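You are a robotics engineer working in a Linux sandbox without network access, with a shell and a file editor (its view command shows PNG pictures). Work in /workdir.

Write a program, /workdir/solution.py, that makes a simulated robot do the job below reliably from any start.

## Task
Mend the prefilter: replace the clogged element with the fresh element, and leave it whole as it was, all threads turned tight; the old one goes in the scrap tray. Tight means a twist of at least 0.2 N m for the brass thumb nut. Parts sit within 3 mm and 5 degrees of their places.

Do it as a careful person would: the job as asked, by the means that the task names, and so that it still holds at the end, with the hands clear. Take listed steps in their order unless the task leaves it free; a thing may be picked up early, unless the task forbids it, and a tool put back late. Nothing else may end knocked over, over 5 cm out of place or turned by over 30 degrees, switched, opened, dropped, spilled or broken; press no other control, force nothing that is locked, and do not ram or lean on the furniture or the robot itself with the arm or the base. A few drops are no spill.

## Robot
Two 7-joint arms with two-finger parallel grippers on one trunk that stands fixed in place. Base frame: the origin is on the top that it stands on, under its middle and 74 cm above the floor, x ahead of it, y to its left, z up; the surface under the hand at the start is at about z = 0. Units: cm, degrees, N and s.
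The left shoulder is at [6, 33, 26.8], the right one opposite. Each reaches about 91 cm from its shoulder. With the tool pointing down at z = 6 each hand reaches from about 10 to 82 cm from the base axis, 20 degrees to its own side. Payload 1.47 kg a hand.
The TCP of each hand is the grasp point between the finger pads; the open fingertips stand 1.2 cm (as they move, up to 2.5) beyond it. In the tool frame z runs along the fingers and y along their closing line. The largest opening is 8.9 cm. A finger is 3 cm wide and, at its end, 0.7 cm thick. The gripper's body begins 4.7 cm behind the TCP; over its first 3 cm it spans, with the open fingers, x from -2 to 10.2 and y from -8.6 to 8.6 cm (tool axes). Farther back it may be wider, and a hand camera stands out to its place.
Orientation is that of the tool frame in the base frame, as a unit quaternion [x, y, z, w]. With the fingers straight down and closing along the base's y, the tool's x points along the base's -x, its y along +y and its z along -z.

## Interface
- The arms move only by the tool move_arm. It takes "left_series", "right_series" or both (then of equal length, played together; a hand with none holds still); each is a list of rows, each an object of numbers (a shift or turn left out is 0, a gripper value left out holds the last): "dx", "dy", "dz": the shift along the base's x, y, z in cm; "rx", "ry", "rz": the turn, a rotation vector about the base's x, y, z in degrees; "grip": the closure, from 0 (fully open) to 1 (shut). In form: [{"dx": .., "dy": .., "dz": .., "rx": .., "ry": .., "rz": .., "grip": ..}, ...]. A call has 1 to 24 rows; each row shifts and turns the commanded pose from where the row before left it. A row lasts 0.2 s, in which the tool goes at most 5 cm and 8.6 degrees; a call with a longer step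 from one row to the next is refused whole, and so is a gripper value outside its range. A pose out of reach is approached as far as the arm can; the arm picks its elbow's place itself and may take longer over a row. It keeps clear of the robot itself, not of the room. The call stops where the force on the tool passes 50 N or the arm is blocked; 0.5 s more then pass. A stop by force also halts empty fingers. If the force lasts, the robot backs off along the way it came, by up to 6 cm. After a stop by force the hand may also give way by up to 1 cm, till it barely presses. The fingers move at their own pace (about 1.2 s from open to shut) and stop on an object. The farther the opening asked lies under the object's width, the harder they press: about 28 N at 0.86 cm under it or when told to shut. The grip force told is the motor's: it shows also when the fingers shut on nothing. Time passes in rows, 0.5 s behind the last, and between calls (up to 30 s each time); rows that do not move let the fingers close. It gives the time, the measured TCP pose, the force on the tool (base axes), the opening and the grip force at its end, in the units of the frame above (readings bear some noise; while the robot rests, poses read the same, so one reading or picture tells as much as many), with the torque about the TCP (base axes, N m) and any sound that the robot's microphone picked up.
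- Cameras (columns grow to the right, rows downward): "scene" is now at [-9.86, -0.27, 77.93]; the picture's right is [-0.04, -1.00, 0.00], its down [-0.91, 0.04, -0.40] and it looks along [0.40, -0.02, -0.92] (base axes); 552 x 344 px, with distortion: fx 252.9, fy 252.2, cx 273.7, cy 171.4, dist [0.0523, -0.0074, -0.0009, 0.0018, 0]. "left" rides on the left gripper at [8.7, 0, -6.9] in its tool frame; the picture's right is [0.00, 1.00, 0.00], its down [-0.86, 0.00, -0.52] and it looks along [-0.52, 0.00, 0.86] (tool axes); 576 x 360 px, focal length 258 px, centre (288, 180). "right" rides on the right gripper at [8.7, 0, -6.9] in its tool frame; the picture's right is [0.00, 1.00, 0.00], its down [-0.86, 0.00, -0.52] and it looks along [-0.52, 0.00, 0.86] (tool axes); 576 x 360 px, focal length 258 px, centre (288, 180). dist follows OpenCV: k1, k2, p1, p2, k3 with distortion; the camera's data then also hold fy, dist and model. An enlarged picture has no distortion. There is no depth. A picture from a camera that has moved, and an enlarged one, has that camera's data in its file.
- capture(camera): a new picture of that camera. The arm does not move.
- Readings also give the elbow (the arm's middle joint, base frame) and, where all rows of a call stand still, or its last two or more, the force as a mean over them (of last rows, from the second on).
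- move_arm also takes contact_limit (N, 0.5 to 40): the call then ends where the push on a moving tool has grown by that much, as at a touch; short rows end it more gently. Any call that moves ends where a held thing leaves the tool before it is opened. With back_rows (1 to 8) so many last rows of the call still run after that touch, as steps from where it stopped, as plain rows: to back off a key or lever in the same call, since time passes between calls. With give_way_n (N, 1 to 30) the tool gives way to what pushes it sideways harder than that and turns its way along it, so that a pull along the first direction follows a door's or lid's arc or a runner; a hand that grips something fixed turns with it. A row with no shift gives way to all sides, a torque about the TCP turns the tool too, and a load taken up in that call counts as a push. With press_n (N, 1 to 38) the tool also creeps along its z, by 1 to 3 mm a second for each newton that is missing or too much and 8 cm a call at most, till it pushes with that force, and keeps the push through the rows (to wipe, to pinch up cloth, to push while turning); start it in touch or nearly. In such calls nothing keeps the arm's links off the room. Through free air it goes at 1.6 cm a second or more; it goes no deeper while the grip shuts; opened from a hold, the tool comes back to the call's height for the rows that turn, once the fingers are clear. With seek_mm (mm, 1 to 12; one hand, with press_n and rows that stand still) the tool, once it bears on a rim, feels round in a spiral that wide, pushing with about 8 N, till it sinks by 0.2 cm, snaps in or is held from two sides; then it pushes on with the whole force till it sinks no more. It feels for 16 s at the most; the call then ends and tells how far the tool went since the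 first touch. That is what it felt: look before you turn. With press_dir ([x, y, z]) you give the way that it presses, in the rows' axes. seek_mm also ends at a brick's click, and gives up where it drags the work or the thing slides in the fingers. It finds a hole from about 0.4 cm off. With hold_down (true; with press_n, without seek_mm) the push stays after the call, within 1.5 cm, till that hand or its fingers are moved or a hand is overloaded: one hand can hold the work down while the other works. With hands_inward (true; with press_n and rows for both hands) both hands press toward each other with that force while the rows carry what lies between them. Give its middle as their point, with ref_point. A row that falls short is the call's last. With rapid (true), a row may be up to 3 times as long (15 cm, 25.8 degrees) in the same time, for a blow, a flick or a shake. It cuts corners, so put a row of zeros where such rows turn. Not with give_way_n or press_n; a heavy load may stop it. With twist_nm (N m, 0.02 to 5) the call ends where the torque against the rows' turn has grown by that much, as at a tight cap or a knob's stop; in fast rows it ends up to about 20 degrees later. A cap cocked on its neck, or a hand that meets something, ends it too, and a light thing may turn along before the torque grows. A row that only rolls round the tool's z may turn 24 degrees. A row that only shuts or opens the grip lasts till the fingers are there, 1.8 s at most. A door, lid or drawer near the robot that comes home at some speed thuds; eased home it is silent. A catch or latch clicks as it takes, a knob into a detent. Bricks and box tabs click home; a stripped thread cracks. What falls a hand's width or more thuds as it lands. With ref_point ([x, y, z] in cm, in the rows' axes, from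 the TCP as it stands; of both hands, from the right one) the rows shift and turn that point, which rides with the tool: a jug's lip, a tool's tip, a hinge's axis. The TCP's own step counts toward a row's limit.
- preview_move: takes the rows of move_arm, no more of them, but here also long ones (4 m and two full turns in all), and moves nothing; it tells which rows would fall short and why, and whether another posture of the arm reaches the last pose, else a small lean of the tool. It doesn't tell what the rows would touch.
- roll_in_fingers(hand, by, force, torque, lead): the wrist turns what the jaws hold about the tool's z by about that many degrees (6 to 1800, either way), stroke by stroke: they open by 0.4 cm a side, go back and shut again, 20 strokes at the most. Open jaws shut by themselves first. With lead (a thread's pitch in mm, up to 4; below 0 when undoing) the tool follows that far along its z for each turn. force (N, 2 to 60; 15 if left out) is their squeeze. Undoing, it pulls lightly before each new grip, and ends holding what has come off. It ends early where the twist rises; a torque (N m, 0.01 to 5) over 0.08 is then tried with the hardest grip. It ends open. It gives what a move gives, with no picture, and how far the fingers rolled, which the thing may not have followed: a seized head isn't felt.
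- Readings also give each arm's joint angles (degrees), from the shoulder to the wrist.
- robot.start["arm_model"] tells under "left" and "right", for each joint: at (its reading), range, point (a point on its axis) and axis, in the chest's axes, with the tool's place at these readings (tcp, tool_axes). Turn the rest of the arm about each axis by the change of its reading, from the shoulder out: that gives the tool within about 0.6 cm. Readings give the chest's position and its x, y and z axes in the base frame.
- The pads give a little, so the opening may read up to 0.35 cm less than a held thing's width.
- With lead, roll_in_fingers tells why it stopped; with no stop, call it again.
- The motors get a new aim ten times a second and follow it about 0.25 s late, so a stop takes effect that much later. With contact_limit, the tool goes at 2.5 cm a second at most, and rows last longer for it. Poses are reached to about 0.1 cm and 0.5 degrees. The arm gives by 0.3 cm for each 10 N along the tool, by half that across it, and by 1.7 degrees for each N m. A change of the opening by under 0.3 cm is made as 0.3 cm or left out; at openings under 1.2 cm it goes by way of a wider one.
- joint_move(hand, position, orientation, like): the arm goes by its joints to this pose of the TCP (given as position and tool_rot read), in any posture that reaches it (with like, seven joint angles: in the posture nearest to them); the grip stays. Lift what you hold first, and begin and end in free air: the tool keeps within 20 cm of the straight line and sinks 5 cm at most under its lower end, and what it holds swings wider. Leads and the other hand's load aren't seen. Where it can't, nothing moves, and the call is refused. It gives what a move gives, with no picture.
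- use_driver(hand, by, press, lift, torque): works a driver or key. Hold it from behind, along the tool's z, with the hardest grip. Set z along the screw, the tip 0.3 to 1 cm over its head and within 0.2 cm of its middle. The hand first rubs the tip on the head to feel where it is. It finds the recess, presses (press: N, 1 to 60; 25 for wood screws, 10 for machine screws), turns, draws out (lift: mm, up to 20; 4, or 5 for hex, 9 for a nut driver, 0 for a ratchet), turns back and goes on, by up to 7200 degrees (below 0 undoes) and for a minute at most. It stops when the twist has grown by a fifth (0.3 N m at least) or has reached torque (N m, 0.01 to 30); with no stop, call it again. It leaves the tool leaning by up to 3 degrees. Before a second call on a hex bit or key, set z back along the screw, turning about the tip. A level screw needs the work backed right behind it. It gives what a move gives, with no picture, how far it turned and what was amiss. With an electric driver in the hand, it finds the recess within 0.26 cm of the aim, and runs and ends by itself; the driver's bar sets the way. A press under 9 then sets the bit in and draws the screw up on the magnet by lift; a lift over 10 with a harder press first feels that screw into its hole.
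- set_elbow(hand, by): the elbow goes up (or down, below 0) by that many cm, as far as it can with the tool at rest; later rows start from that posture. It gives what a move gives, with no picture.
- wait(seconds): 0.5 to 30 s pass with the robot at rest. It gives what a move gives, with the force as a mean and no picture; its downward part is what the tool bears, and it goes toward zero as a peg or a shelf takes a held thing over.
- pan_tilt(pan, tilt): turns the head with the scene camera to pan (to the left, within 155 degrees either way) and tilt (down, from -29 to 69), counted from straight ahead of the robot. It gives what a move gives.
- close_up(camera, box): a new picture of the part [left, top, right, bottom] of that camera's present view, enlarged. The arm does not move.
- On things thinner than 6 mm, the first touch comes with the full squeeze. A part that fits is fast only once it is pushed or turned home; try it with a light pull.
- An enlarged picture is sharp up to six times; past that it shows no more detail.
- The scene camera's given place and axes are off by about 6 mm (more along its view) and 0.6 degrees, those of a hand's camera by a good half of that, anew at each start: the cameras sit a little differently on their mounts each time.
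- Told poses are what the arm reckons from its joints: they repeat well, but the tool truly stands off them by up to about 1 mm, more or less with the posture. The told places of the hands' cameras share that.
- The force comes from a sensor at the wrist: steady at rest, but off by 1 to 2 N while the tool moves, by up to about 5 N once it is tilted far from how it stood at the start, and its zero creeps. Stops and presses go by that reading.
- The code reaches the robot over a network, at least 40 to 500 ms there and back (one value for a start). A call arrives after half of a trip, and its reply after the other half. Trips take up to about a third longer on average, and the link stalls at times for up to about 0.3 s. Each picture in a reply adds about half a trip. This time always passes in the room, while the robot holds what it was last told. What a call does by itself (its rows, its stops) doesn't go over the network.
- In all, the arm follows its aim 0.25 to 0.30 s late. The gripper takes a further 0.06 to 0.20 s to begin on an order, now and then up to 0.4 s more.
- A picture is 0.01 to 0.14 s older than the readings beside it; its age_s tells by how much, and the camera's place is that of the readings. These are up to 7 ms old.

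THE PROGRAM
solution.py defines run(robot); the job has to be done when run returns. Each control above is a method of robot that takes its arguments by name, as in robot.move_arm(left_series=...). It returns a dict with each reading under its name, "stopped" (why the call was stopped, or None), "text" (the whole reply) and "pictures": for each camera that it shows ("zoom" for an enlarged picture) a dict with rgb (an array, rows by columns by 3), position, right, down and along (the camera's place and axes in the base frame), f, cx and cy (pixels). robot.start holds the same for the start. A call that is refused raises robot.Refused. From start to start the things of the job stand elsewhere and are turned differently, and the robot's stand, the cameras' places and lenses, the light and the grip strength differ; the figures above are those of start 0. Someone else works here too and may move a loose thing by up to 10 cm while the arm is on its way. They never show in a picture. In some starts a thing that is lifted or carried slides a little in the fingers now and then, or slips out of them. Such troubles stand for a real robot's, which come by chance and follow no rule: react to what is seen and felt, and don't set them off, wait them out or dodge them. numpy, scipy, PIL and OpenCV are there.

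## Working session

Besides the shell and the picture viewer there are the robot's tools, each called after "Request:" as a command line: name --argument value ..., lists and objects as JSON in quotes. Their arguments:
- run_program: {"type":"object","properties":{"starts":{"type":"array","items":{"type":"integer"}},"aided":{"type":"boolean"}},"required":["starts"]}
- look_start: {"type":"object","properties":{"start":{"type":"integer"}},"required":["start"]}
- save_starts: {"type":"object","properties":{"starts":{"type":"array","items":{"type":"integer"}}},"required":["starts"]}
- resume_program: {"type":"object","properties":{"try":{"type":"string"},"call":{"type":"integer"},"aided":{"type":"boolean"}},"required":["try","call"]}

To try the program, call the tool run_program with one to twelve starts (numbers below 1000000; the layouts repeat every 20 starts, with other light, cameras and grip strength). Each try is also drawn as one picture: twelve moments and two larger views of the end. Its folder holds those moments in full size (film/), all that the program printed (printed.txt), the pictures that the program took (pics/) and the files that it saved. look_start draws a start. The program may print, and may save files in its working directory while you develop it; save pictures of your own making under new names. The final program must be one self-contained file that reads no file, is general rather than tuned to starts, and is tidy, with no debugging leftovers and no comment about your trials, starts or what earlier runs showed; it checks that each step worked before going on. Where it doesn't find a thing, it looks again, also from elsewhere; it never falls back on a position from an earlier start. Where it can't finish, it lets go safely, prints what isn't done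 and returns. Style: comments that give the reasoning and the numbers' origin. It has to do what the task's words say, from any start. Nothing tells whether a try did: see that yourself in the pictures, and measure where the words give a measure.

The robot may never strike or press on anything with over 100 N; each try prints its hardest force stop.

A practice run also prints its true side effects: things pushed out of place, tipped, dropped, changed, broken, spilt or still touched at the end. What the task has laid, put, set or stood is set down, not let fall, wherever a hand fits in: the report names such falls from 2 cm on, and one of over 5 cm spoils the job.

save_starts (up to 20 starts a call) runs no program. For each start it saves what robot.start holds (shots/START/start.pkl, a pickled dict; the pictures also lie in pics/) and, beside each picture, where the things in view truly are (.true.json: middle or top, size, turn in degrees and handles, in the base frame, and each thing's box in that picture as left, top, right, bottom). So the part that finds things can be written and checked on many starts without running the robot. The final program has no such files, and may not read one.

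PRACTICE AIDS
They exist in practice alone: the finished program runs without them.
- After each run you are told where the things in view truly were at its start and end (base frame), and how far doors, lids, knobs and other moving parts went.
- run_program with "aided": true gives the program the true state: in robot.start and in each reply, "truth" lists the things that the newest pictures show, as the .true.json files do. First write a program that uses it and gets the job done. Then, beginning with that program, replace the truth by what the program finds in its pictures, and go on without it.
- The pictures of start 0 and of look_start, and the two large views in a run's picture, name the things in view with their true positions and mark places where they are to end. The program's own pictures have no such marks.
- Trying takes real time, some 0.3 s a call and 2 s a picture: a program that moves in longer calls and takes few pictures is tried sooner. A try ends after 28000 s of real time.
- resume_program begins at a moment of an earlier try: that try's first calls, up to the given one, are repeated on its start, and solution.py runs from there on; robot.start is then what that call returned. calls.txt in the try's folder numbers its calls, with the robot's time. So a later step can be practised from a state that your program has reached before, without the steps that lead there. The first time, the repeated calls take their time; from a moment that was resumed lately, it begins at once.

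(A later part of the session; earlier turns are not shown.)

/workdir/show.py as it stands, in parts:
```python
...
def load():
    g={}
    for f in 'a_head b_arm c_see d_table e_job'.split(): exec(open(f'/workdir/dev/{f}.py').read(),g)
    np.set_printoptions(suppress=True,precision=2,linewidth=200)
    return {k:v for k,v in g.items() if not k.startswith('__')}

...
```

```bash
cd /workdir && cat dev/e_job.py
```

```text
class Thing:
    """A loose part, and where it was last known to stand."""

    def __init__(self, name, kind, xy, foot, angle=0.0):
        self.name, self.kind, self.xy, self.foot, self.angle = name, kind, np.array(xy, float), foot, angle

    top = property(lambda self: self.foot + self.kind.height)
    grip_z = property(lambda self: self.top + self.kind.above)

    def block(self):
        return Block(self.xy, self.top, self.kind.radius, (self.kind.half_length, 0.0), self.angle)


class Job:
    def __init__(self, robot):
        self.robot, self.hand = robot, Hand(robot, "right")
        self.eyes, self.table = Eyes(robot, self.hand), Table()
        self.load, self.seat_rise = None, {}

    def note(self, thing):
        self.table.blocks[thing.name] = thing.block()

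    # ---- finding things

    def clear_view(self):
        idle = Hand(self.robot, "left")
        idle.move([36, 48, 36], idle.phi + (-70 if idle.joints[6] > 0 else 90))
        idle.repose([11, 82, 32], 85)
        idle.repose([-22, 78, 32], 122)
        self.hand.move(self.hand.pos + [0, 0, 3], 135)
        self.stand_aside()
        self.robot.pan_tilt(pan=8, tilt=62)

    def stand_aside(self):
        self.hand.move([20, -20, 40], 90)
        self.hand.repose(self.hand.aim, 90)

    def survey(self):
        eyes = self.eyes
        wide, close = eyes.overview(), eyes.overview(at((24, 4), 0), 26)
        nuts = [d.xy for d in find_discs(close, (26, 6), 26, NUT_TOP, NUT.radius, tolerance=0.12) if d.yellow]
        pairs = [(a, b) for a in nuts for b in nuts if a.sum() < b.sum() and abs(apart(a, b) - STUD_SPAN) < 0.6]
        if not pairs:
            raise Trouble("the filter is not in sight")
        self.studs = list(pairs[0])
        rough = np.mean(self.studs, 0)
        self.measure_studs()
        shift = at(self.centre - rough, 0)
        eyes.head_shift = shift
        wide, close = (v.placed(v.origin + shift, v.axes) for v in (wide, close))
        self.nuts = [Thing(f"nut {k + 1}", NUT, stud, BAR_TOP) for k, stud in enumerate(self.studs)]
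        self.cover = Thing("cover", COVER, self.centre, SOCKET_FLOOR, self.axis)
        self.old = Thing("clogged element", ELEMENT, self.centre, SOCKET_FLOOR)
        caps = [d.xy for d in find_discs(close, self.centre, 28, ELEMENT.height, ELEMENT.radius) if not d.yellow]
        self.fresh = Thing("fresh element", ELEMENT, caps[0], 0.0)
        for thing in (*self.nuts, self.cover, self.old, self.fresh):
            self.note(thing)
        middle, angle, _ = find_tray(wide, Table.MIDDLE, Table.HALF)
        self.table.blocks.update(
            tray=Block(middle, TRAY_RIM, 0.0, TRAY_HALF, angle),
            plate=Block(self.centre, 2.8, 0.0, (7.5, 4.8), self.axis), socket=Block(self.centre, 5.0, 3.2),
            **{f"stud {k + 1}": Block(stud, STUD_TOP, 0.5) for k, stud in enumerate(self.studs)})
        self.table.map_the_rest(wide)

    def measure_studs(self):
        hand, eyes = self.hand, self.eyes
        centre = np.mean(self.studs, 0)
        phi = hand.outward(centre)
        hand.move(at(centre, 36), phi + 60, opening=OPEN)
        hand.move(at(centre, 24))
        hand.repose(hand.aim, phi + 60)
        sightings = []

        def sight(index, half):
            view = eyes.look(at(self.studs[index], NUT_TOP), NUT.radius + half + 0.4)
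            discs = find_discs(view, self.studs[index], half, NUT_TOP, NUT.radius, 0.55, 0.12)
            if discs:
                sightings.append((index, hand.pos, hand.rot, view.axes @ (at(discs[0].xy, NUT_TOP) - view.origin)))
            LOG("sight", index, discs[:1])

        for turn in (60, -30):
            hand.move(phi=phi + turn)
            sight(0, 3.0), sight(1, 3.0)
        self.studs, error = eyes.calibrate(sightings, self.studs)
        LOG("studs", self.studs, error, eyes.mount)
        for index, turns in ((0, (-55, 25, 105)), (1, (105, 25, -55))):
            for turn in turns:
                hand.move(at(self.studs[index], 18.0), phi + turn)
                sight(index, 0.8)
        self.studs, error = eyes.calibrate(sightings, self.studs)
        LOG("studs", self.studs, error, eyes.mount, apart(*self.studs))
        self.centre, self.axis = np.mean(self.studs, 0), bearing(self.studs[1] - self.studs[0])

    # ---- getting about

    def opening(self, thing):
        return 2 * thing.kind.radius + 1.8

    def roll_choices(self, xy, angle=None):
        outward = self.hand.outward(xy)
        if angle is None:
            return list(outward + np.arange(-WRIST_RANGE, WRIST_RANGE + 1, 15.0))
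        turns = [wrap(angle + flip - outward) for flip in (0, 180)]
        return [outward + turn for turn in turns if abs(turn) <= WRIST_RANGE]

    def route(self, xy, phi, z_end):
        hand = self.hand
        hang = self.load.kind.height + self.load.kind.above if self.load else 2.5
        start, phi0 = hand.aim, hand.phi
        for z in NUT_TOP + 1.6 + max(hang, 2.5) + np.array([0, 3, 6, 9]):
            path = [hand_points(at(start[:2] + s * (xy - start[:2]), z), phi0 + s * (phi - phi0), hand.width)
                    for s in np.linspace(0, 1, 12)]
            if self.table.room(np.vstack(path), but=("mast", "left", "right")) > 1.0:
                break
        up, over, end = (at(start, max(z, start[2])), phi0, 0.0), (at(xy, max(z, z_end)), phi, 0.0), (at(xy, z_end), phi, 0.0)
        for middle in ([], [(up[0], phi, 0.0)], [(over[0], phi0, 0.0)]):
            way = [up, *middle, over]
            if all(abs(w[1] - hand.outward(w[0])) < WRIST_RANGE + 12 for w in middle) and hand.reaches(way + [end]):
                return way
        return None

    def go_over(self, xy, z, opening, phis, but=()):
        """Bring the hand over xy, rolled so that it will have most room when down at z."""
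        hand = self.hand
        room = lambda phi: self.table.room(hand_points(at(xy, z), phi, opening), but)
        for phi in sorted(phis, key=lambda p: -min(room(p), 3.0) + 0.002 * abs(p - hand.phi)):
            way = self.route(np.asarray(xy), phi, z)
            if way:
                LOG("go_over", xy, "phi", phi, "room", room(phi), "z", way[-1][0][2], len(way))
                for pos, roll, _ in way:
                    if np.linalg.norm(pos - hand.aim) > 0.1 or abs(roll - hand.phi) > 0.5:
                        hand.move(pos, roll, step=3.0)
                if abs(hand.joints[4]) > 10:
                    before = hand.joints
                    hand.call("set_elbow", hand=hand.side, by=8)
                    hand.resync()
                    LOG("elbow", before.round(), hand.joints.round(), hand.pos - hand.aim)
                return phi
        raise Trouble("a place is out of reach")

    def free_spot(self, thing):
        kind = thing.kind
        grid = [thing.xy + [x, y] for x in np.arange(-24, 25, 1.5) for y in np.arange(-24, 25, 1.5)]
        spots = []
        for xy in grid:
            outline = Thing("", kind, xy, 0.0, thing.angle).block().outline()
            gap = self.table.room(np.c_[outline, np.zeros(len(outline))], but=(thing.name,))
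            near_robot = max(0, 23 - apart(xy, SHOULDER["left"])) + max(0, 18 - apart(xy, (0, 0)))
            spots.append((apart(xy, thing.xy) - 4 * min(gap, 5.5) + 2 * near_robot, tuple(xy)))
        return np.array(min(spots)[1])

    # ---- handling

    def see(self, thing, half):
        """Look for the thing round its last place; note where it stands."""
        kind = thing.kind
        view = self.eyes.look(at(thing.xy, thing.top), half + kind.radius + kind.half_length)
        if kind is COVER:
            bars = find_bars(view, thing.xy, half, thing.top)
            LOG("bars", bars[:2])
            if not bars or bars[0][0] < 0.55:
                return False
            _, xy, angle = bars[0]
            thing.xy, thing.angle = xy, thing.angle + wrap(2 * (angle - thing.angle)) / 2
            holes = self.holes(thing.xy, thing.angle, thing.top, 0.7) if half < 3 else None
            if holes:
                thing.xy, thing.angle = np.mean(holes, 0), bearing(holes[1] - holes[0])
        else:
            others = [t.xy for t in (*self.nuts, self.old, self.fresh) if t is not thing]
            discs = [d for d in find_discs(view, thing.xy, half, thing.top, kind.radius, 0.62 if half > 3 else 0.5)
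                     if (kind is NUT or d.yellow == (thing is self.old)) and all(apart(d.xy, o) > 1.5 for o in others)]
            LOG("discs", discs[:2])
            if not discs:
                return False
            thing.xy = discs[0].xy
        self.note(thing)
        return True

    def holes(self, xy, angle, z, half):
        found = []
        for end in (-1, 1):
            guess = xy + end * STUD_SPAN / 2 * unit(angle)
            view = self.eyes.look(at(guess, z), half + 0.8)
            found += find_discs(view, guess, half, z, HOLE_RADIUS, 0.5, 0.2)[:1]
        LOG("holes", found)
        return [d.xy for d in found] if len(found) == 2 else None

    def take(self, thing, phi):
        hand, kind = self.hand, thing.kind
        hand.move(at(thing.xy, thing.top + 3.2), phi, opening=self.opening(thing))
        hand.settle(at(thing.xy, thing.top + 3.2), phi)
        if hand.feel_to(thing.grip_z, 6.0, 0.35):
            raise Trouble("something is in the fingers' way")
        hand.grip(kind.squeeze)
        LOG("grip", thing.name, hand.width, hand.force, hand.read("finger_force"))
        if abs(hand.width - 2 * kind.radius) > 0.3:
            raise Trouble("the fingers missed it")
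        self.load = thing
        del self.table.blocks[thing.name]

    def fetch(self, thing):
        hand = self.hand
        for _ in range(4):
            known = thing.xy, thing.angle
            phis = self.roll_choices(thing.xy, thing.angle if thing.kind is COVER else None)
            phi = self.go_over(thing.xy, thing.grip_z, self.opening(thing), phis, but=(thing.name,))
            hand.grip(OPEN)
            if not self.see(thing, 12.0):
                raise Trouble("not in sight")
            if apart(known[0], thing.xy) > 1.5 or abs(known[1] - thing.angle) > 8:
                continue
            hand.move(at(thing.xy, thing.top + 4.8), opening=self.opening(thing) + 1.0)
            if self.see(thing, 1.5):
                if thing.kind is COVER:
                    phi += wrap(2 * (thing.angle - phi)) / 2
                return self.take(thing, phi)
        raise Trouble("not in sight")

    def in_hand(self):
        """How far the load's middle lies from the tool's axis."""
        hand, thing = self.hand, self.load
        top = hand.pos[2] - thing.kind.above
        if thing.kind is COVER:
            holes = self.holes(hand.pos[:2], hand.phi, top, 0.7)
            middle = np.mean(holes, 0) if holes else None
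        else:
            view = self.eyes.look(at(hand.pos, top), 2.8)
            discs = find_discs(view, hand.pos[:2], 1.0, top, thing.kind.radius, 0.3, 0.15)
            LOG("held", discs[:1])
            middle = discs[0].xy if discs else None
        offset = None if middle is None else middle - hand.pos[:2]
        LOG("in_hand", thing.name, offset if offset is None else np.array([offset @ unit(hand.phi), offset @ unit(hand.phi + 90)]), HELD(self))
        return offset

    def release(self, xy, foot):
        hand, thing = self.hand, self.load
        hand.grip(self.opening(thing))
        thing.xy, thing.foot, self.load = np.array(xy[:2]), foot, None
        self.note(thing)
        hand.move(at(hand.aim, thing.top + 4.8), step=1.5)

    def set_down(self, xy, floor=0.0, but=()):
        hand, thing = self.hand, self.load
        z = floor + thing.kind.height + thing.kind.above
        phis = [hand.phi] if thing.kind is COVER else self.roll_choices(xy)
        self.go_over(xy, z, self.opening(thing), phis, but)
        hand.move(at(xy, z + 1.6), step=3.0)
        touched = hand.feel_to(z - 0.6, 3.0)
        LOG("set_down", thing.name, bool(touched), hand.pos[2] - z, hand.force)
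        self.release(hand.pos, floor)

    def insert(self, xy, foot, phis, start):
        hand, thing = self.hand, self.load
        z = foot + thing.kind.height + thing.kind.above
        phi = self.go_over(xy, z, self.opening(thing), phis, but=[t.name for t in (self.cover, self.fresh)] + ["socket", "plate"])
        offset = self.in_hand()
        aim = xy - (0 if offset is None else offset)
        hand.move(at(aim, z + start), step=2.0)
        hand.settle(at(aim, z + start), phi)
        MARK("insert " + thing.name)
        touched = hand.feel_to(z - 0.4, 5.0)
        LOG("insert", thing.name, bool(touched), hand.pos - at(aim, z), hand.force)
        return hand.pos[2] - z

    # ---- threads

    def sweep(self, stud):
        outward = self.hand.outward(stud)
        room = lambda phi: self.table.room(hand_points(at(stud, NUT_TOP + NUT.above), phi, 3.6),
                                           but=("nut 1", "nut 2", "stud 1", "stud 2", "cover"))
        starts = outward + np.arange(-WRIST_RANGE, WRIST_RANGE - STROKE + 1, 7.0)
        return max(starts, key=lambda s: min(3.0, *(room(s + t) for t in range(0, 170, 20))) - 0.002 * abs(s + STROKE / 2 - outward))

    def roll(self, angle, lead=True):
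        count = max(1, math.ceil(abs(angle) / 23.01))
        return [{"rz": angle / count, "dz": lead * PITCH * angle / count / 360}] * count

    def stroke(self, pos, phi, angle, lead=True, after=()):
        """Swing the open fingers back to phi, shut them on the nut and turn it."""
        hand = self.hand
        if hand.width < 3.2 or abs(phi - hand.phi) > 2:
            hand.play([{"dz": float(min(0.0, pos[2] - hand.aim[2]))}, {"grip": closure(3.6)}] + self.roll(phi - hand.phi, False))
        trim = as_row(pos - hand.pos, attitude(phi) * hand.rot.inv())
        if hand.play([trim, {"grip": 1.0}] + self.roll(angle, lead) + list(after)):
            raise Trouble("the nut could not be turned")
        if abs(hand.width - 2 * NUT.radius) > 0.3:
            raise Trouble("the fingers missed the nut")

    def come_to_nut(self, nut, phi):
        hand = self.hand
        self.go_over(nut.xy, nut.grip_z, 3.6, [phi], but=(nut.name, "cover"))
        hand.move(at(nut.xy, nut.top + 3.2), opening=3.6)
        if hand.feel_to(nut.grip_z, 6.0, 0.35):
            raise Trouble("something is in the fingers' way")

    def nut_rise(self, stud):
        """How far the nut on this stud stands above its seat."""
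        guess = self.hand.pos[2] - NUT.above
        view = self.eyes.look(at(stud, guess), 2.4)
        discs = find_discs(view, stud, 0.8, guess, NUT.radius, 0.45, 0.12)
        if not discs:
            raise Trouble("the nut is not in sight")
        away = stud - view.origin[:2]
        share = (discs[0].xy - view.origin[:2]) @ away / (away @ away)
        return view.origin[2] - (view.origin[2] - guess) / share - NUT_TOP

    def unscrew(self, nut):
        hand, first, seated = self.hand, self.sweep(nut.xy), nut.grip_z
        self.come_to_nut(nut, first + STROKE)
        self.seat_rise[nut.name] = self.nut_rise(nut.xy)
        unloaded, pulls = hand.force[2], []
        for stroke in range(24):
            z = seated + min(stroke * PITCH * STROKE / 360, 0.8)
            self.stroke(at(nut.xy, z), first, STROKE, after=[{"dz": 0.3}, {}, {}, {}])
            pulls.append(hand.force[2] - unloaded)
            if hand.force[2] - unloaded > -2.5 and not hand.feel_to(STUD_TOP + 3.6, 6.0):
                break
        LOG("unscrew", first, stroke + 1, np.array(pulls), hand.width, hand.joints, self.seat_rise[nut.name])
        self.load = nut
        del self.table.blocks[nut.name]

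    def run_down(self, stud, seat):
        hand, nut = self.hand, self.load
        first, z = self.sweep(stud) + STROKE, NUT_TOP + NUT.above
        rise = self.insert(stud, BAR_TOP, [first], 2.2)
        hand.play([{"dz": -0.08}] + self.roll(-STROKE))
        self.load = None
        for _ in range(12):
            hand.grip(3.6)
            rise = self.nut_rise(stud) - seat
            LOG("rise", rise, hand.phi, TRUE("nut", stud))
            angle = 360 * (rise - 0.025) / PITCH
            if angle < 50:
                break
            count = min(4, math.ceil(angle / STROKE))
            for k in range(count):
                self.stroke(at(stud, z + rise - k * PITCH * STROKE / 360), first, -min(STROKE, angle / count))
        self.load = nut
        self.release(stud, BAR_TOP)

    def tighten(self, nut):
        hand, first = self.hand, self.sweep(nut.xy) + STROKE
        self.come_to_nut(nut, first)
        self.stroke(at(nut.xy, nut.grip_z), first, -STROKE + 40, lead=False)
        torques = []
        for _ in range(10):
            hand.play([{"rz": -3.0}])
            torques.append(hand.read("ft_torque")[2])
        hand.grip(3.6)
        LOG("tight", np.array(torques), TRUE("nut", nut.xy), TRUE("cover", nut.xy), self.nut_rise(nut.xy) - self.seat_rise[nut.name])
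        hand.move(at(hand.aim, nut.top + 4.1), step=1.5)

    def do(self):
        hand = self.hand
        self.clear_view()
        self.survey()
        for nut in self.nuts:
            self.unscrew(nut)
            self.in_hand()
            self.set_down(self.free_spot(nut))
        MARK("cover")
        phi = self.go_over(self.centre, self.cover.grip_z, self.opening(self.cover), self.roll_choices(self.centre, self.axis), but=("cover",))
        self.take(self.cover, phi)
        LOG("lift", hand.feel_to(self.cover.grip_z + 3.5, 12.0, 0.4))
        self.in_hand()
        self.set_down(self.free_spot(self.cover))
        MARK("old")
        phi = self.go_over(self.centre, self.old.grip_z, self.opening(self.old), self.roll_choices(self.centre), but=(self.old.name,))
        self.take(self.old, phi)
        LOG("lift", hand.feel_to(self.old.grip_z + 3.0, 12.0, 0.4))
        self.in_hand()
        tray = self.table.blocks["tray"]
        self.go_over(tray.xy, 6.0, self.opening(self.old), self.roll_choices(tray.xy), but=("tray",))
        LOG("tray", tray.xy, find_tray(self.eyes.look(), tray.xy, 20))
        self.set_down(tray.xy, TRAY_FLOOR, but=("tray",))
        MARK("fresh")
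        self.fetch(self.fresh)
        self.insert(self.centre, SOCKET_FLOOR, self.roll_choices(self.centre), 3.0)
        self.release(self.centre, SOCKET_FLOOR)
        MARK("cover back")
        self.fetch(self.cover)
        self.insert(self.centre, SOCKET_FLOOR, self.roll_choices(self.centre, self.axis), 6.0)
        self.release(self.centre, SOCKET_FLOOR)
        for nut, stud in zip(self.nuts, self.studs):
            MARK("nut back")
            self.fetch(nut)
            self.run_down(stud, self.seat_rise[nut.name])
        for nut in self.nuts[::-1] * 3:
            self.tighten(nut)
        hand.move(at(hand.aim, 26))
        self.eyes.look()


def run(robot):
    Job(robot).do()
```

```bash
cd /workdir && ls runs | tail -30 | tr '\n' ' '; echo; grep -h "left the tool" runs/020_*/log.txt runs/020_*/*/log.txt 2>/dev/null | head -3; for d in runs/020_*; do f=$(find $d -name log.txt); echo $d; grep -h " tray " $f | cut -c1-120; grep -h " tight " $f | cut -c1-90,150-260 | head -6; done | head -70; python3 -c "
import pickle,glob
s=pickle.load(open(sorted(glob.glob('shots/*/start.pkl'))[0],'rb'))
print(s['arm_model']['right'])"
```

```text
017_start0 018_start0 019_start0 019_start10 019_start3 020_start0 020_start1 020_start10 020_start12 020_start13 020_start14 020_start15 020_start16 020_start17 020_start18 020_start19 020_start3 021_start15 022_start1 022_start17 022_start32 022_start33 022_start34 022_start35 022_start36 022_start38 022_start39 022_start42 022_start44 022_start45 
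 281  499.7    ! move_arm stopped in row 5 (right hand): the held thing left the tool; the commanded pose is now the measured one
 281  499.7 ^^ /   File "solution.py", line 791, in run_down /     rise = self.insert(stud, BAR_TOP, [first], 2.2) /   File "solution.py", line 720, in insert /     phi = self.go_over(xy, z, self.opening(thing), phis, but=[t.name for t in (self.cover, self.fresh)] + ["socket", "plate"]) /   File "solution.py", line 597, in go_over /     hand.move(pos, roll, step=3.0) /     ~~~~~~~~~^^^^^^^^^^^^^^^^^^^^^ /   File "solution.py", line 143, in move /     raise Trouble(stopped or "a pose is out of reach") / <run_path>.Trouble: stopped in row 5 (right hand): the held thing left the tool; the commanded pose is n
 152  337.6    ! move_arm heard: thud | stopped in row 6 (right hand): the held thing left the tool; the commanded pose is now the measured one
runs/020_start0
 147  346.9 tray [17.35 -11.25] ([17.40 -11.70] 45.00 True)
 443  863.3 tight [0.06 0.06 0.08 0.09 0.09 0.10 0.10 0.13 0.13 0.17] ((29.90 13.60 12.30)
 463  890.1 tight [0.11 0.12 0.23 0.31 0.37 0.30 0.27 0.22 0.23 0.17] ((23.10 6.90 12.30) 
 483  916.9 tight [0.33 0.38 0.32 0.29 0.24 0.20 0.18 0.14 0.08 0.16] ((29.90 13.60 12.30)
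 503  943.6 tight [0.15 0.11 0.06 0.23 0.35 0.34 0.27 0.29 0.25 0.23] ((23.10 6.90 12.30) 
 523  972.9 tight [0.27 0.38 0.38 0.29 0.30 0.26 0.18 0.18 0.12 0.13] ((29.90 13.60 12.30)
 543  999.9 tight [0.20 0.15 0.11 0.12 0.28 0.31 0.29 0.28 0.22 0.23] ((23.10 6.90 12.30) 
runs/020_start1
 153  315.5 tray [17.25 -11.75] ([17.30 -11.80] 45.00 True)
 283  501.3 end ((fresh element (22.50 -1.80 1.60) 89) (filter cover (26.50 10.20 7.70) 0) (brass thumb nut (29.60 25.30
runs/020_start10
 156  294.8 end ((fresh element (11.30 10.20 2.50) 0) (filter cover (33.60 17.30 7.70) 0) (brass thumb nut (37.00 20.80 
runs/020_start12
 155  315.1 tray [17.50 -11.60] ([17.35 -11.65] 45.00 True)
 361  625.8 tight [0.19 0.16 0.10 0.06 0.18 0.23 0.24 0.27 0.28 0.22] ((29.90 13.60 12.30)
 381  649.4 tight [0.22 0.19 0.19 -0.02 0.11 0.16 0.20 0.21 0.24 0.26] ((23.10 6.90 12.30)
 401  673.6 tight [0.27 0.23 0.19 0.17 0.12 0.08 0.18 0.33 0.33 0.31] ((29.90 13.60 12.30)
 421  697.2 tight [0.18 0.26 0.27 0.31 0.35 0.36 0.27 0.23 0.20 0.22] ((23.10 6.90 12.30) 
 441  719.0 tight [0.26 0.20 0.17 0.17 0.13 0.10 0.08 0.26 0.40 0.27] ((29.90 13.60 12.30)
 461  743.6 tight [0.16 0.14 0.13 0.15 0.22 0.34 0.38 0.30 0.27 0.22] ((23.10 6.90 12.30) 
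runs/020_start13
 150  309.2 tray [20.65 -6.10] ([21.10 -5.93] 110.56 True)
 349  614.7 tight [0.06 0.14 0.11 0.08 0.24 0.23 0.35 0.25 0.29 0.25] ((29.90 13.60 12.30)
 369  637.6 tight [0.15 0.09 0.05 0.21 0.22 0.33 0.33 0.36 0.27 0.24] ((23.10 6.90 12.30) 
 389  658.2 tight [0.22 0.13 0.13 0.08 0.07 0.27 0.34 0.29 0.29 0.24] ((29.90 13.60 12.30)
 409  679.1 tight [0.22 0.23 0.16 0.15 0.13 0.04 0.16 0.29 0.30 0.31] ((23.10 6.90 12.30) 
 429  699.9 tight [0.21 0.18 0.14 0.09 0.14 0.27 0.33 0.34 0.29 0.26] ((29.90 13.60 12.30)
 449  721.1 tight [0.32 0.26 0.21 0.20 0.16 0.13 0.06 0.16 0.24 0.38] ((23.10 6.90 12.30) 
runs/020_start14
 152  350.0 tray [17.30 -11.70] ([17.30 -11.70] 45.00 True)
 367  719.6 tight [0.03 0.02 0.04 0.01 0.03 0.03 0.06 0.07 0.05 0.01] ((29.90 13.60 12.30)
 387  746.3 tight [0.12 0.11 0.02 0.10 0.26 0.27 0.29 0.26 0.23 0.18] ((23.10 6.90 12.30) 
 407  772.9 tight [0.16 0.24 0.36 0.28 0.23 0.19 0.16 0.12 0.10 0.03] ((29.90 13.60 12.30)
 427  799.8 tight [0.15 0.10 0.07 0.03 0.16 0.22 0.30 0.22 0.23 0.20] ((23.10 6.90 12.30) 
 447  826.2 tight [0.09 0.20 0.31 0.28 0.24 0.23 0.19 0.09 0.13 0.08] ((29.90 13.60 12.30)
 467  852.6 tight [0.19 0.09 0.11 0.06 0.09 0.20 0.30 0.33 0.26 0.22] ((23.10 6.90 12.30) 
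runs/020_start15
 152  313.8 tray [13.55 -15.15] ([13.90 -15.20] 45.00 True)
 156  317.9 end ((fresh element (19.30 12.00 2.50) 0) (filter cover (28.90 26.10 3.70) 0) (brass thumb nut (32.40 17.70 
runs/020_start16
 152  328.0 tray [12.96 -6.56] ([12.77 -6.70] 136.64 True)
 389  703.7 tight [0.15 0.13 0.11 0.09 0.12 0.14 0.19 0.21 0.25 0.24] ((26.40 10.10 12.30)
 409  730.6 tight [0.02 0.07 0.17 0.30 0.32 0.25 0.23 0.20 0.17 0.13] ((19.60 3.30 12.30) 
 429  756.6 tight [0.08 0.16 0.20 0.14 0.21 0.17 0.14 0.12 0.12 0.07] ((26.40 10.10 12.30)
 449  780.7 tight [0.11 0.05 0.15 0.31 0.30 0.25 0.23 0.21 0.16 0.09] ((19.60 3.30 12.30) 
 469  806.9 tight [0.00 0.08 0.14 0.22 0.22 0.29 0.27 0.22 0.21 0.20] ((26.40 10.10 12.30)
 489  832.8 tight [0.12 0.05 0.17 0.32 0.29 0.24 0.22 0.20 0.14 0.11] ((19.60 3.30 12.30) 
runs/020_start17
 154  339.3 end ((fresh element (19.10 15.40 2.50) 0) (filter cover (28.10 28.30 3.70) 0) (brass thumb nut (37.50 19.60 
runs/020_start18
 151  324.3 tray [17.05 -11.85] ([17.20 -11.60] 45.00 True)
 199  376.2 end ((fresh element (26.50 10.30 6.50) 0) (filter cover (3.60 20.80 2.40) 90) (brass thumb nut (35.90 21.20 
runs/020_start19
 152  304.2 tray [21.15 -8.25] ([20.90 -8.20] 45.00 True)
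 343  589.9 tight [0.16 0.18 0.18 0.21 0.19 0.18 0.17 0.16 0.14 0.11] ((33.50 17.20 12.30)
 363  610.2 tight [0.19 0.15 0.27 0.18 0.22 0.23 0.22 0.32 0.25 0.20] ((26.70 10.40 12.30)
 383  630.6 tight [0.10 0.06 -0.02 0.14 0.26 0.29 0.22 0.20 0.16 0.14] ((33.50 17.20 12.30
 403  651.4 tight [0.15 0.20 0.25 0.24 0.17 0.17 0.14 0.13 0.10 0.03] ((26.70 10.40 12.30)
 423  671.7 tight [0.10 0.06 0.03 0.18 0.31 0.27 0.23 0.21 0.16 0.14] ((33.50 17.20 12.30)
 443  692.4 tight [-0.02 0.05 0.22 0.25 0.27 0.21 0.18 0.14 0.13 0.07] ((26.70 10.40 12.30
runs/020_start3
 154  313.7 tray [17.20 -11.50] ([17.35 -11.65] 45.00 True)
 363  627.7 tight [0.14 0.18 0.15 0.07 0.03 0.15 0.21 0.33 0.29 0.25] ((29.90 13.60 12.30)
 383  649.1 tight [0.18 0.18 0.13 0.10 0.05 0.22 0.31 0.31 0.29 0.26] ((23.10 6.90 12.30) 
 403  670.3 tight [0.26 0.21 0.17 0.15 0.06 0.04 0.17 0.25 0.33 0.28] ((29.90 13.60 12.30)
 423  691.8 tight [0.22 0.18 0.12 0.10 0.08 0.20 0.28 0.29 0.28 0.23] ((23.10 6.90 12.30) 
 443  712.9 tight [0.27 0.23 0.22 0.14 0.10 0.09 0.10 0.20 0.31 0.29] ((29.90 13.60 12.30)
 463  734.2 tight [0.19 0.18 0.10 0.07 0.04 0.19 0.26 0.33 0.32 0.27] ((23.10 6.90 12.30) 
{'at': [70.44, -15.27, -17.37, 107.79, -4.55, 86.8, -126.11], 'range': [[-175.0, 175.0], [-116.0, 118.0], [-175.0, 175.0], [-3.0, 181.0], [-175.0, 175.0], [-95.0, 178.0], [-175.0, 175.0]], 'point': [[6.0, -33.0, 0.0], [6.0, -33.0, 0.0], [3.42, -40.27, 28.27], [6.51, -36.24, 29.59], [27.41, -8.63, 35.4], [27.41, -8.63, 35.4], [31.89, -2.49, 25.71]], 'axis': [[0.0, 0.0, 1.0], [-0.9423, 0.3348, 0.0], [-0.0882, -0.2482, 0.9647], [-0.8028, 0.591, 0.0787], [0.5884, 0.8067, -0.0555], [-0.8079, 0.5893, -0.0006], [0.0007, 0.0, -1.0]], 'slides': [False, False, False, False, False, False, False], 'tcp': [31.9, -2.49, 10.73], 'tool_axes':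 [[-1.0, -0.0001, -0.0007], [-0.0001, 1.0, 0.0], [0.0007, 0.0, -1.0]]}
```

```bash
cd /workdir && f=$(grep -l " tight " $(find runs/020_* -name log.txt) | head -1); echo $f; grep -v "settle" $f | cut -c1-230 | sed -n 14,110p; cat show.py
```

```text
runs/020_start0/log.txt
  65  160.6 unscrew -17.18 14 [-6.00 -6.50 -6.30 -6.20 -6.70 -6.80 -7.40 -9.40 -6.90 -6.60 -4.30 -4.60 -6.30 -0.50] 2.60 [34.80 -2.70 31.70 130.60 1.80 51.70 -78.80] -0.05
  66  160.6 held (([23.07 6.87] 1.30 0.66 True))
  66  160.6 in_hand nut 1 [0.04 0.02] (true [0.03 0.02 2.09] 0)
  67  160.6 go_over [30.58 -5.11] phi 93.61 room 3.08 z 17.80 2
  71  170.4 set_down nut 1 True -0.02 [0.80 -0.50 0.60]
  74  173.4 go_over [29.89 13.70] phi 139.91 room 1.30 z 17.30 2
 108  287.2 unscrew -21.09 14 [-6.50 -6.00 -5.90 -7.60 -4.90 -5.60 -6.40 -6.30 -6.10 -8.50 -5.80 -6.60 -6.20 -2.00] 2.60 [30.40 16.70 35.50 110.10 -11.50 56.50 -68.70] -0.01
 109  287.2 held (([29.75 13.75] 1.30 0.69 True))
 109  287.2 in_hand nut 2 [0.10 0.02] (true [0.02 -0.02 2.02] 0)
 110  287.2 go_over [35.89 21.20] phi 46.13 room 3.66 z 17.80 2
 113  294.2    ! set_elbow right hand out of reach, approached as far as the arm can: row 1
 113  294.2 elbow [48.00 33.00 18.00 82.00 -11.00 67.00 21.00] [48.00 33.00 18.00 82.00 -11.00 67.00 21.00] [-0.09 0.07 0.09]
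 115  299.5 set_down nut 2 True 0.00 [0.70 -0.10 0.40]
 117  302.4 MARK cover
 118  302.4 go_over [26.48 10.29] phi 45.03 room 2.40 z 17.30 2
 124  312.9 grip cover 2.80 [1.10 -0.40 0.30] [27.60]
 125  315.5 lift None
 127  315.5 holes (([23.28 7.08] 0.37 0.88 False) ([29.99 13.78] 0.37 0.89 False))
 127  315.5 in_hand cover [0.17 0.02] (true [0.04 0.05 5.16] 0)
 128  315.5 go_over [12.98 13.29] phi 44.88 room 4.70 z 23.50 2
 132  325.6 set_down cover True 0.15 [0.70 -0.10 -1.40]
 134  328.5 MARK old
 135  328.5 go_over [26.48 10.29] phi 49.68 room 3.00 z 17.30 2
 140  338.2 grip clogged element 3.16 [0.80 0.10 0.50] [15.90]
 141  340.7 lift None
 142  340.7 held (([26.54 10.52] 1.56 0.58 True))
 142  340.7 in_hand clogged element [0.24 0.03] (true [0.05 0.10 3.23] 0)
 143  340.7 go_over [17.35 -11.25] phi 47.44 room 8.46 z 20.40 2
 146  346.9    ! set_elbow right hand out of reach, approached as far as the arm can: row 1
 146  346.9 elbow [46.00 -48.00 14.00 158.00 11.00 69.00 4.00] [59.00 -47.00 4.00 159.00 2.00 68.00 13.00] [-0.04 0.07 0.01]
 147  346.9 tray [17.35 -11.25] ([17.40 -11.70] 45.00 True)
 148  346.9 go_over [17.35 -11.25] phi 47.44 room 8.46 z 20.40 2
 150  352.5 set_down clogged element True 0.10 [0.60 0.30 0.70]
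 152  355.4 MARK fresh
 153  355.4 go_over [31.23 3.29] phi -49.81 room 1.94 z 17.30 2
 157  362.4 discs (([31.27 3.05] 1.61 0.84 False))
 159  364.2 discs ()
 160  364.2 go_over [31.27 3.05] phi -50.03 room 2.12 z 17.30 2
 163  368.2 discs (([34.57 7.54] 1.61 0.76 False))
 164  368.2 go_over [34.57 7.54] phi -50.17 room 1.27 z 17.30 2
 167  371.4 discs (([34.61 7.52] 1.59 0.76 False))
 169  373.1 discs (([34.55 7.67] 1.52 0.64 False))
 176  384.3 grip fresh element 3.12 [0.60 -0.40 0.30] [16.30]
 177  384.3 go_over [26.48 10.29] phi 34.68 room 3.00 z 20.40 2
 180  389.9 held (([26.65 10.40] 1.58 0.42 False))
 180  389.9 in_hand fresh element [0.16 0.03] (true [0.06 0.02 3.14] 0)
 181  392.3 MARK insert fresh element
 212  448.6 TOL fresh element (0.10 0 0.03 0.80) (0.10 90 0.02 1.30) (0.16 0 0.01 0.40) (0.16 90 1.47 0.90) (0.22 0 1.47 0.40) (0.22 90 1.56 0.70)
 213  448.6 held (([25.61 10.00] 1.43 0.29 False))
 213  448.6 in_hand fresh element [-0.75 0.01] (true [0.06 0.06 3.14] 1)
 215  454.6 insert fresh element True [0.01 0.02 0.01] [0.70 -0.40 0.20]
 217  457.6 MARK cover back
 218  457.6 go_over [12.94 13.43] phi 45.03 room 4.83 z 17.30 2
 222  462.9 bars ((0.75 [12.84 13.47] 44) (0.64 [12.84 13.47] 48))
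 224  465.3 bars ((0.78 [12.88 13.51] 44) (0.63 [13.02 13.51] 48))
 226  465.3 holes (([9.56 10.09] 0.37 0.86 False) ([16.37 16.88] 0.37 0.87 False))
 230  473.5 grip cover 2.80 [0.00 -0.10 0.40] [27.50]
 231  473.5 go_over [26.48 10.29] phi 45.03 room 3.70 z 23.50 2
 235  477.6 holes (([23.10 6.87] 0.37 0.89 False) ([29.89 13.71] 0.37 0.69 False))
 235  477.6 in_hand cover [0.02 0.02] (true [-0.03 0.05 5.04] 0)
 240  484.4 MARK insert cover
 270  546.1 TOL cover (0.10 0 0.52 0.40) (0.10 90 0.06 0.90) (0.16 0 2.40 0.40) (0.16 90 2.33 0.50)
 272  546.1 holes (([22.93 7.01] 0.37 0.87 False) ([29.77 13.79] 0.37 0.84 False))
 272  546.1 in_hand cover [0.02 0.02] (true [-0.01 0.08 5.09] 0)
 276  557.5 insert cover True [-0.00 0.03 0.04] [-0.40 -0.30 -2.00]
 278  560.5 MARK nut back
 279  560.5 go_over [30.56 -5.06] phi 48.68 room 4.06 z 17.30 2
 283  566.0 discs (([30.56 -5.03] 1.34 0.84 True))
 285  567.9 discs (([30.56 -5.06] 1.30 0.81 True))
 292  578.2 grip nut 1 2.56 [-0.10 -0.70 0.10] [27.60]
 293  578.2 go_over [23.08 6.89] phi 143.82 room 1.69 z 17.80 2
 296  584.0 held (([22.84 7.05] 1.29 0.62 True))
 296  584.0 in_hand nut 1 [0.16 0.02] (true [0.00 0.03 2.16] 0)
 297  585.5 MARK insert nut 1
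 318  616.1 TOL nut 1 (0.10 0 0.68 0.40) (0.10 90 0.72 0.60) (0.16 0 1.66 0.60) (0.16 90 1.02 4.60)
 319  616.1 held (([22.63 6.96] 1.23 0.53 True))
 319  616.1 in_hand nut 1 [0.59 0.02] (true [0.06 0.04 2.57] 0)
 321  620.4 insert nut 1 True [-0.01 -0.02 1.04] [-0.20 -0.70 0.50]
 325  624.6 rise 0.55 -17.08 ((23.10 6.90 12.90) -152.00 0)
 336  652.3 rise 0.40 -17.48 ((23.10 6.90 12.70) -76.00 0)
 347  680.1 rise 0.20 -17.48 ((23.10 6.90 12.50) 0.00 0)
 358  707.1 rise 0.03 -16.88 ((23.10 6.90 12.30) 77.00 0)
 360  710.9 MARK nut back
 361  710.9 go_over [35.82 21.29] phi 31.22 room 3.75 z 17.30 2
 363  715.1    ! set_elbow right hand out of reach, approached as far as the arm can: row 1
 363  715.1 elbow [42.00 35.00 27.00 82.00 -16.00 68.00 40.00] [51.00 33.00 14.00 82.00 -8.00 66.00 35.00] [0.08 -0.04 -0.06]
 365  717.2 discs (([35.89 21.36] 1.36 0.89 True))
 367  719.3 discs (([35.87 21.37] 1.31 0.86 True))
 374  729.7 grip nut 2 2.52 [0.00 -0.40 0.40] [27.50]
 375  729.7 go_over [29.89 13.70] phi 139.91 room 1.69 z 17.80 2
 378  737.1    ! set_elbow right hand out of reach, approached as far as the arm can: row 1
 378  737.1 elbow [32.00 16.00 34.00 109.00 -10.00 58.00 -70.00] [32.00 16.00 34.00 109.00 -10.00 58.00 -70.00] [0.10 -0.03 -0.01]
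 379  737.1 held (([30.02 13.62] 1.31 0.57 True))
 379  737.1 in_hand nut 2 [-0.04 0.02] (true [-0.05 -0.05 2.07] 0)
 384  743.0 MARK insert nut 2
 385  746.0 insert nut 2 True [0.03 -0.09 0.53] [0.10 -0.70 0.50]
 389  749.8 rise 0.51 -20.96 ((29.90 13.60 12.90) 173.00 0)
import pickle,sys,numpy as np,cv2
def sheet(ims,cols,out='pics/m.png',w=None):
    if w: ims=[cv2.resize(i,(w,int(i.shape[0]*w/i.shape[1])),interpolation=cv2.INTER_AREA if i.shape[1]>w else cv2.INTER_CUBIC) for i in ims]
    h=max(i.shape[0] for i in ims); w=max(i.shape[1] for i in ims)
    W=np.zeros((h*((len(ims)+cols-1)//cols),w*cols,3),np.uint8)
    for k,i in enumerate(ims):
        if i.ndim==2: i=np.dstack([i]*3)
        W[h*(k//cols):h*(k//cols)+i.shape[0],w*(k%cols):w*(k%cols)+i.shape[1]]=i
    cv2.imwrite(out,W[...,::-1])
def label(i,t):
    i=np.ascontiguousarray(i.copy()); cv2.putText(i,str(t),(3,13),0,.45,(255,255,0),1); return i
def data(run): return pickle.load(open(f'runs/{run}/data.pkl','rb'))
def data(run):
    D=pickle.load(open(f'runs/{run}/data.pkl','rb'))
    for d in D:
        if d[2]['rgb'].ndim<3: d[2]['rgb']=cv2.imdecode(d[2]['rgb'],1)[...,::-1]
    return D
def load():
    g={}
    for f in 'a_head b_arm c_see d_table e_job'.split(): exec(open(f'/workdir/dev/{f}.py').read(),g)
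    np.set_printoptions(suppress=True,precision=2,linewidth=200)
    return {k:v for k,v in g.items() if not k.startswith('__')}

def calibrated(run,g):
    """{call: (View, datum)} of the hand camera, with the mount calibrated as in the run"""
    from scipy.spatial.transform import Rotation as R
    D=[d for d in data(run) if d[1].startswith('right')]
    E=g['Eyes'].__new__(g['Eyes']); v=g['View'](D[0][2]); back=R.from_quat(D[0][4]).inv()
    E.seat=back.apply(v.origin-D[0][3]),back.apply(v.axes); E.mount=np.zeros(6)
    l=[l for l in open(f'runs/{run}/log.txt') if ' studs ' in l][-1]
    import re; studs=[np.array(x.split(),float) for x in re.findall(r'\[(.*?)\]',l)[:2]]
    S=[]
    for d,i in zip(D[:10],(0,1,0,1,0,0,0,1,1,1)):
        v=g['View'](d[2]); c=g['find_discs'](v,studs[i],1.5,13.2,1.29,0.55,0.12)
        if c: S.append((i,np.array(d[3]),R.from_quat(d[4]),v.axes@(g['at'](c[0].xy,13.2)-v.origin)))
    E.calibrate(S,studs); E.calibrate(S,studs)
    return {d[0]:(g['View'](d[2]).placed(*E.camera_pose(np.array(d[3]),R.from_quat(d[4]),E.mount)),d) for d in D}
```

```bash
cd /workdir && cat t6.py | cut -c1-220; cat dev/p2.py | cut -c1-200 | head -70
```

```text
from show import *
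import time
g={}
for f in 'a_head c_see'.split(): exec(open(f'dev/{f}.py').read(),g)
globals().update({k:v for k,v in g.items() if not k.startswith('__')}); np.set_printoptions(suppress=True,precision=2,linewidth=200)
ims=[]
for s in (1,17,32,34,35,36,42,44,45):
    D=calibrated(f'022_start{s}',g)
    L=open(f'runs/022_start{s}/log.txt').read().split('\n')
    groups=[]
    for l in L:
        if 'DROPPED' in l: groups.append([])
        if ' VIEW ' in l: groups[-1].append((int(l.split()[0])+1,l.split('VIEW ')[1]))
    for gr in groups:
        if not gr: continue
        name=gr[0][1]; shape={'nut':NUT,'cov':COVER,'fre':FRESH,'clo':CLOGGED}[name[:3]]
        views=[D[c][0] for c,_ in gr]; d=D[gr[0][0]][1]
        t=min([t for t in d[5] if name.split()[0] in t['name']],key=lambda t:apart(t['centre'],d[3]))
        t0=time.time(); G=guess_poses(views[0],shape,np.array(d[3][:2]),2 if 'nut' in name else 3,0); t1=time.time()
        R=sorted([(*refine_pose(views,shape,p),sc,p[4]) for sc,p in G[:6]],key=lambda r:-r[0])
        print(s,name,t['centre'],t['tilt'],f'{t1-t0:.1f} {time.time()-t1:.1f}s', R[0][1].round(1),' '.join(f"{r[3]:.0f}>{r[1][4]:.0f}/{r[1][3]:.0f}:{r[2]:.2f}>{r[0]:.2f}" for r in R[:4]))
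        for v in views:
            im=np.uint8(v.rgb).copy()
            for u in v.pixels(shape.contours(R[0][1],v.origin)[0]): cv2.circle(im,tuple(int(x) for x in u),2,(255,0,255),-1)
            ims.append(label(im,s))
sheet(ims,6,w=320)

def run(robot):
    import random
    J = Job(robot); h = J.hand
    rng = random.Random(int(robot.start["left_position"][0] * 100 + robot.start["pictures"]["scene"]["rgb"].sum()))
    J.clear_view(); J.survey()
    def truth(t):
        c = [x for x in robot.capture(camera="right").get("truth", []) if t.name.split()[0] in x["name"] and "centre" in x]
        others = [o.xy for o in J.nuts if o is not t] if t.kind is NUT else []
        c = [x for x in c if all(apart(x["centre"], o) > 1.0 for o in others)]
        return min(c, key=lambda x: apart(x["centre"], t.xy)) if c else None
    def held(tag):
        J.eyes.look(at(h.pos, h.pos[2] - J.load.kind.above), 3.5 if J.load.kind is not COVER else 8)
        LOG("HELD", tag, J.load.name, HELD(J), h.width)
    def pictures(t):
        J.load = None; h.grip(OPEN); robot.wait(seconds=1.5)
        h.move(at(h.aim, 24)); t.xy = h.pos[:2].copy(); x = truth(t)
        if x is None:
            J.stand_aside(); x = [y for y in robot.capture(camera="scene")["truth"] if t.name.split()[0] in y["name"] and "centre" in y]
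            x = min(x, key=lambda y: y["centre"][2]) if x else None
        LOG("DROPPED", t.name, t.xy, x and (x["centre"], x["yaw"], x["tilt"]))
        if x is None: return
        t.xy, t.foot = np.array(x["centre"][:2]), 0.0; J.note(t)
        p = t.xy + [rng.uniform(-1, 1), rng.uniform(-1, 1)]
        for turn in (-50, 45):
            try: J.go_over(p, 17, OPEN, [h.outward(p) + turn + d for d in (0, 20, -20)][:1] , but=(t.name,))
            except Trouble: continue
            LOG("VIEW", t.name); J.eyes.look(at(p, 1.5), 9 if t.kind is COVER else 5)
    def spot(t):
        for _ in range(40):
            xy = np.array([rng.uniform(14, 42), rng.uniform(-8, 30)])
            o = Thing("", t.kind, xy, 0.0, t.angle).block().outline()
            if J.table.room(np.c_[o, np.zeros(len(o))], but=(t.name,)) > 3.5 and apart(xy, SHOULDER["left"]) > 22: return xy
        return J.free_spot(t)
    alive = []
    def attempt(t, f):
        try: f(); return True
        except Trouble as e:
            LOG("TROUBLE", t.name, str(e), h.width)
            if J.load and h.width > 2: 
                try: J.set_down(J.free_spot(t)); return True
                except Trouble: pass
            pictures(t); return False
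    def off(t):
        if t.kind is NUT: J.unscrew(t)
        else:
            phi = J.go_over(J.centre, t.grip_z, J.opening(t), J.roll_choices(J.centre, J.axis if t.kind is COVER else None), but=(t.name,))
            J.take(t, phi); h.feel_to(t.grip_z + 3.5, 12.0, 0.4)
        held("off"); J.set_down(spot(t))
    for t in (*J.nuts, J.cover, J.old):
        if attempt(t, lambda: off(t)): alive.append(t)
    alive.append(J.fresh)
    def carry(t, drop):
        J.fetch(t); held("picked")
        xy = spot(t)
        J.go_over(xy, 8, J.opening(t), [h.phi] if t.kind is COVER else J.roll_choices(xy)); held("carried")
        if drop:
            h.move(at(h.aim, h.aim[2] - rng.uniform(0, 9))); LOG("DROP from", h.pos[2] - t.kind.height - t.kind.above)
            h.play([{"dx": rng.uniform(-1.5, 1.5), "dy": rng.uniform(-1.5, 1.5), "grip": 0.3}] * 1 + [{"dx": 1.0}] * 2); raise Trouble("dropped")
        J.set_down(xy)
    for k in range(3):
        for t in list(alive):
            if not attempt(t, lambda: carry(t, k == 2)): alive.remove(t)
    h.move(at(h.aim, 30)); J.stand_aside(); LOG("OVERVIEW"); J.eyes.overview(); J.eyes.overview(at((24, 4), 0), 26)
```

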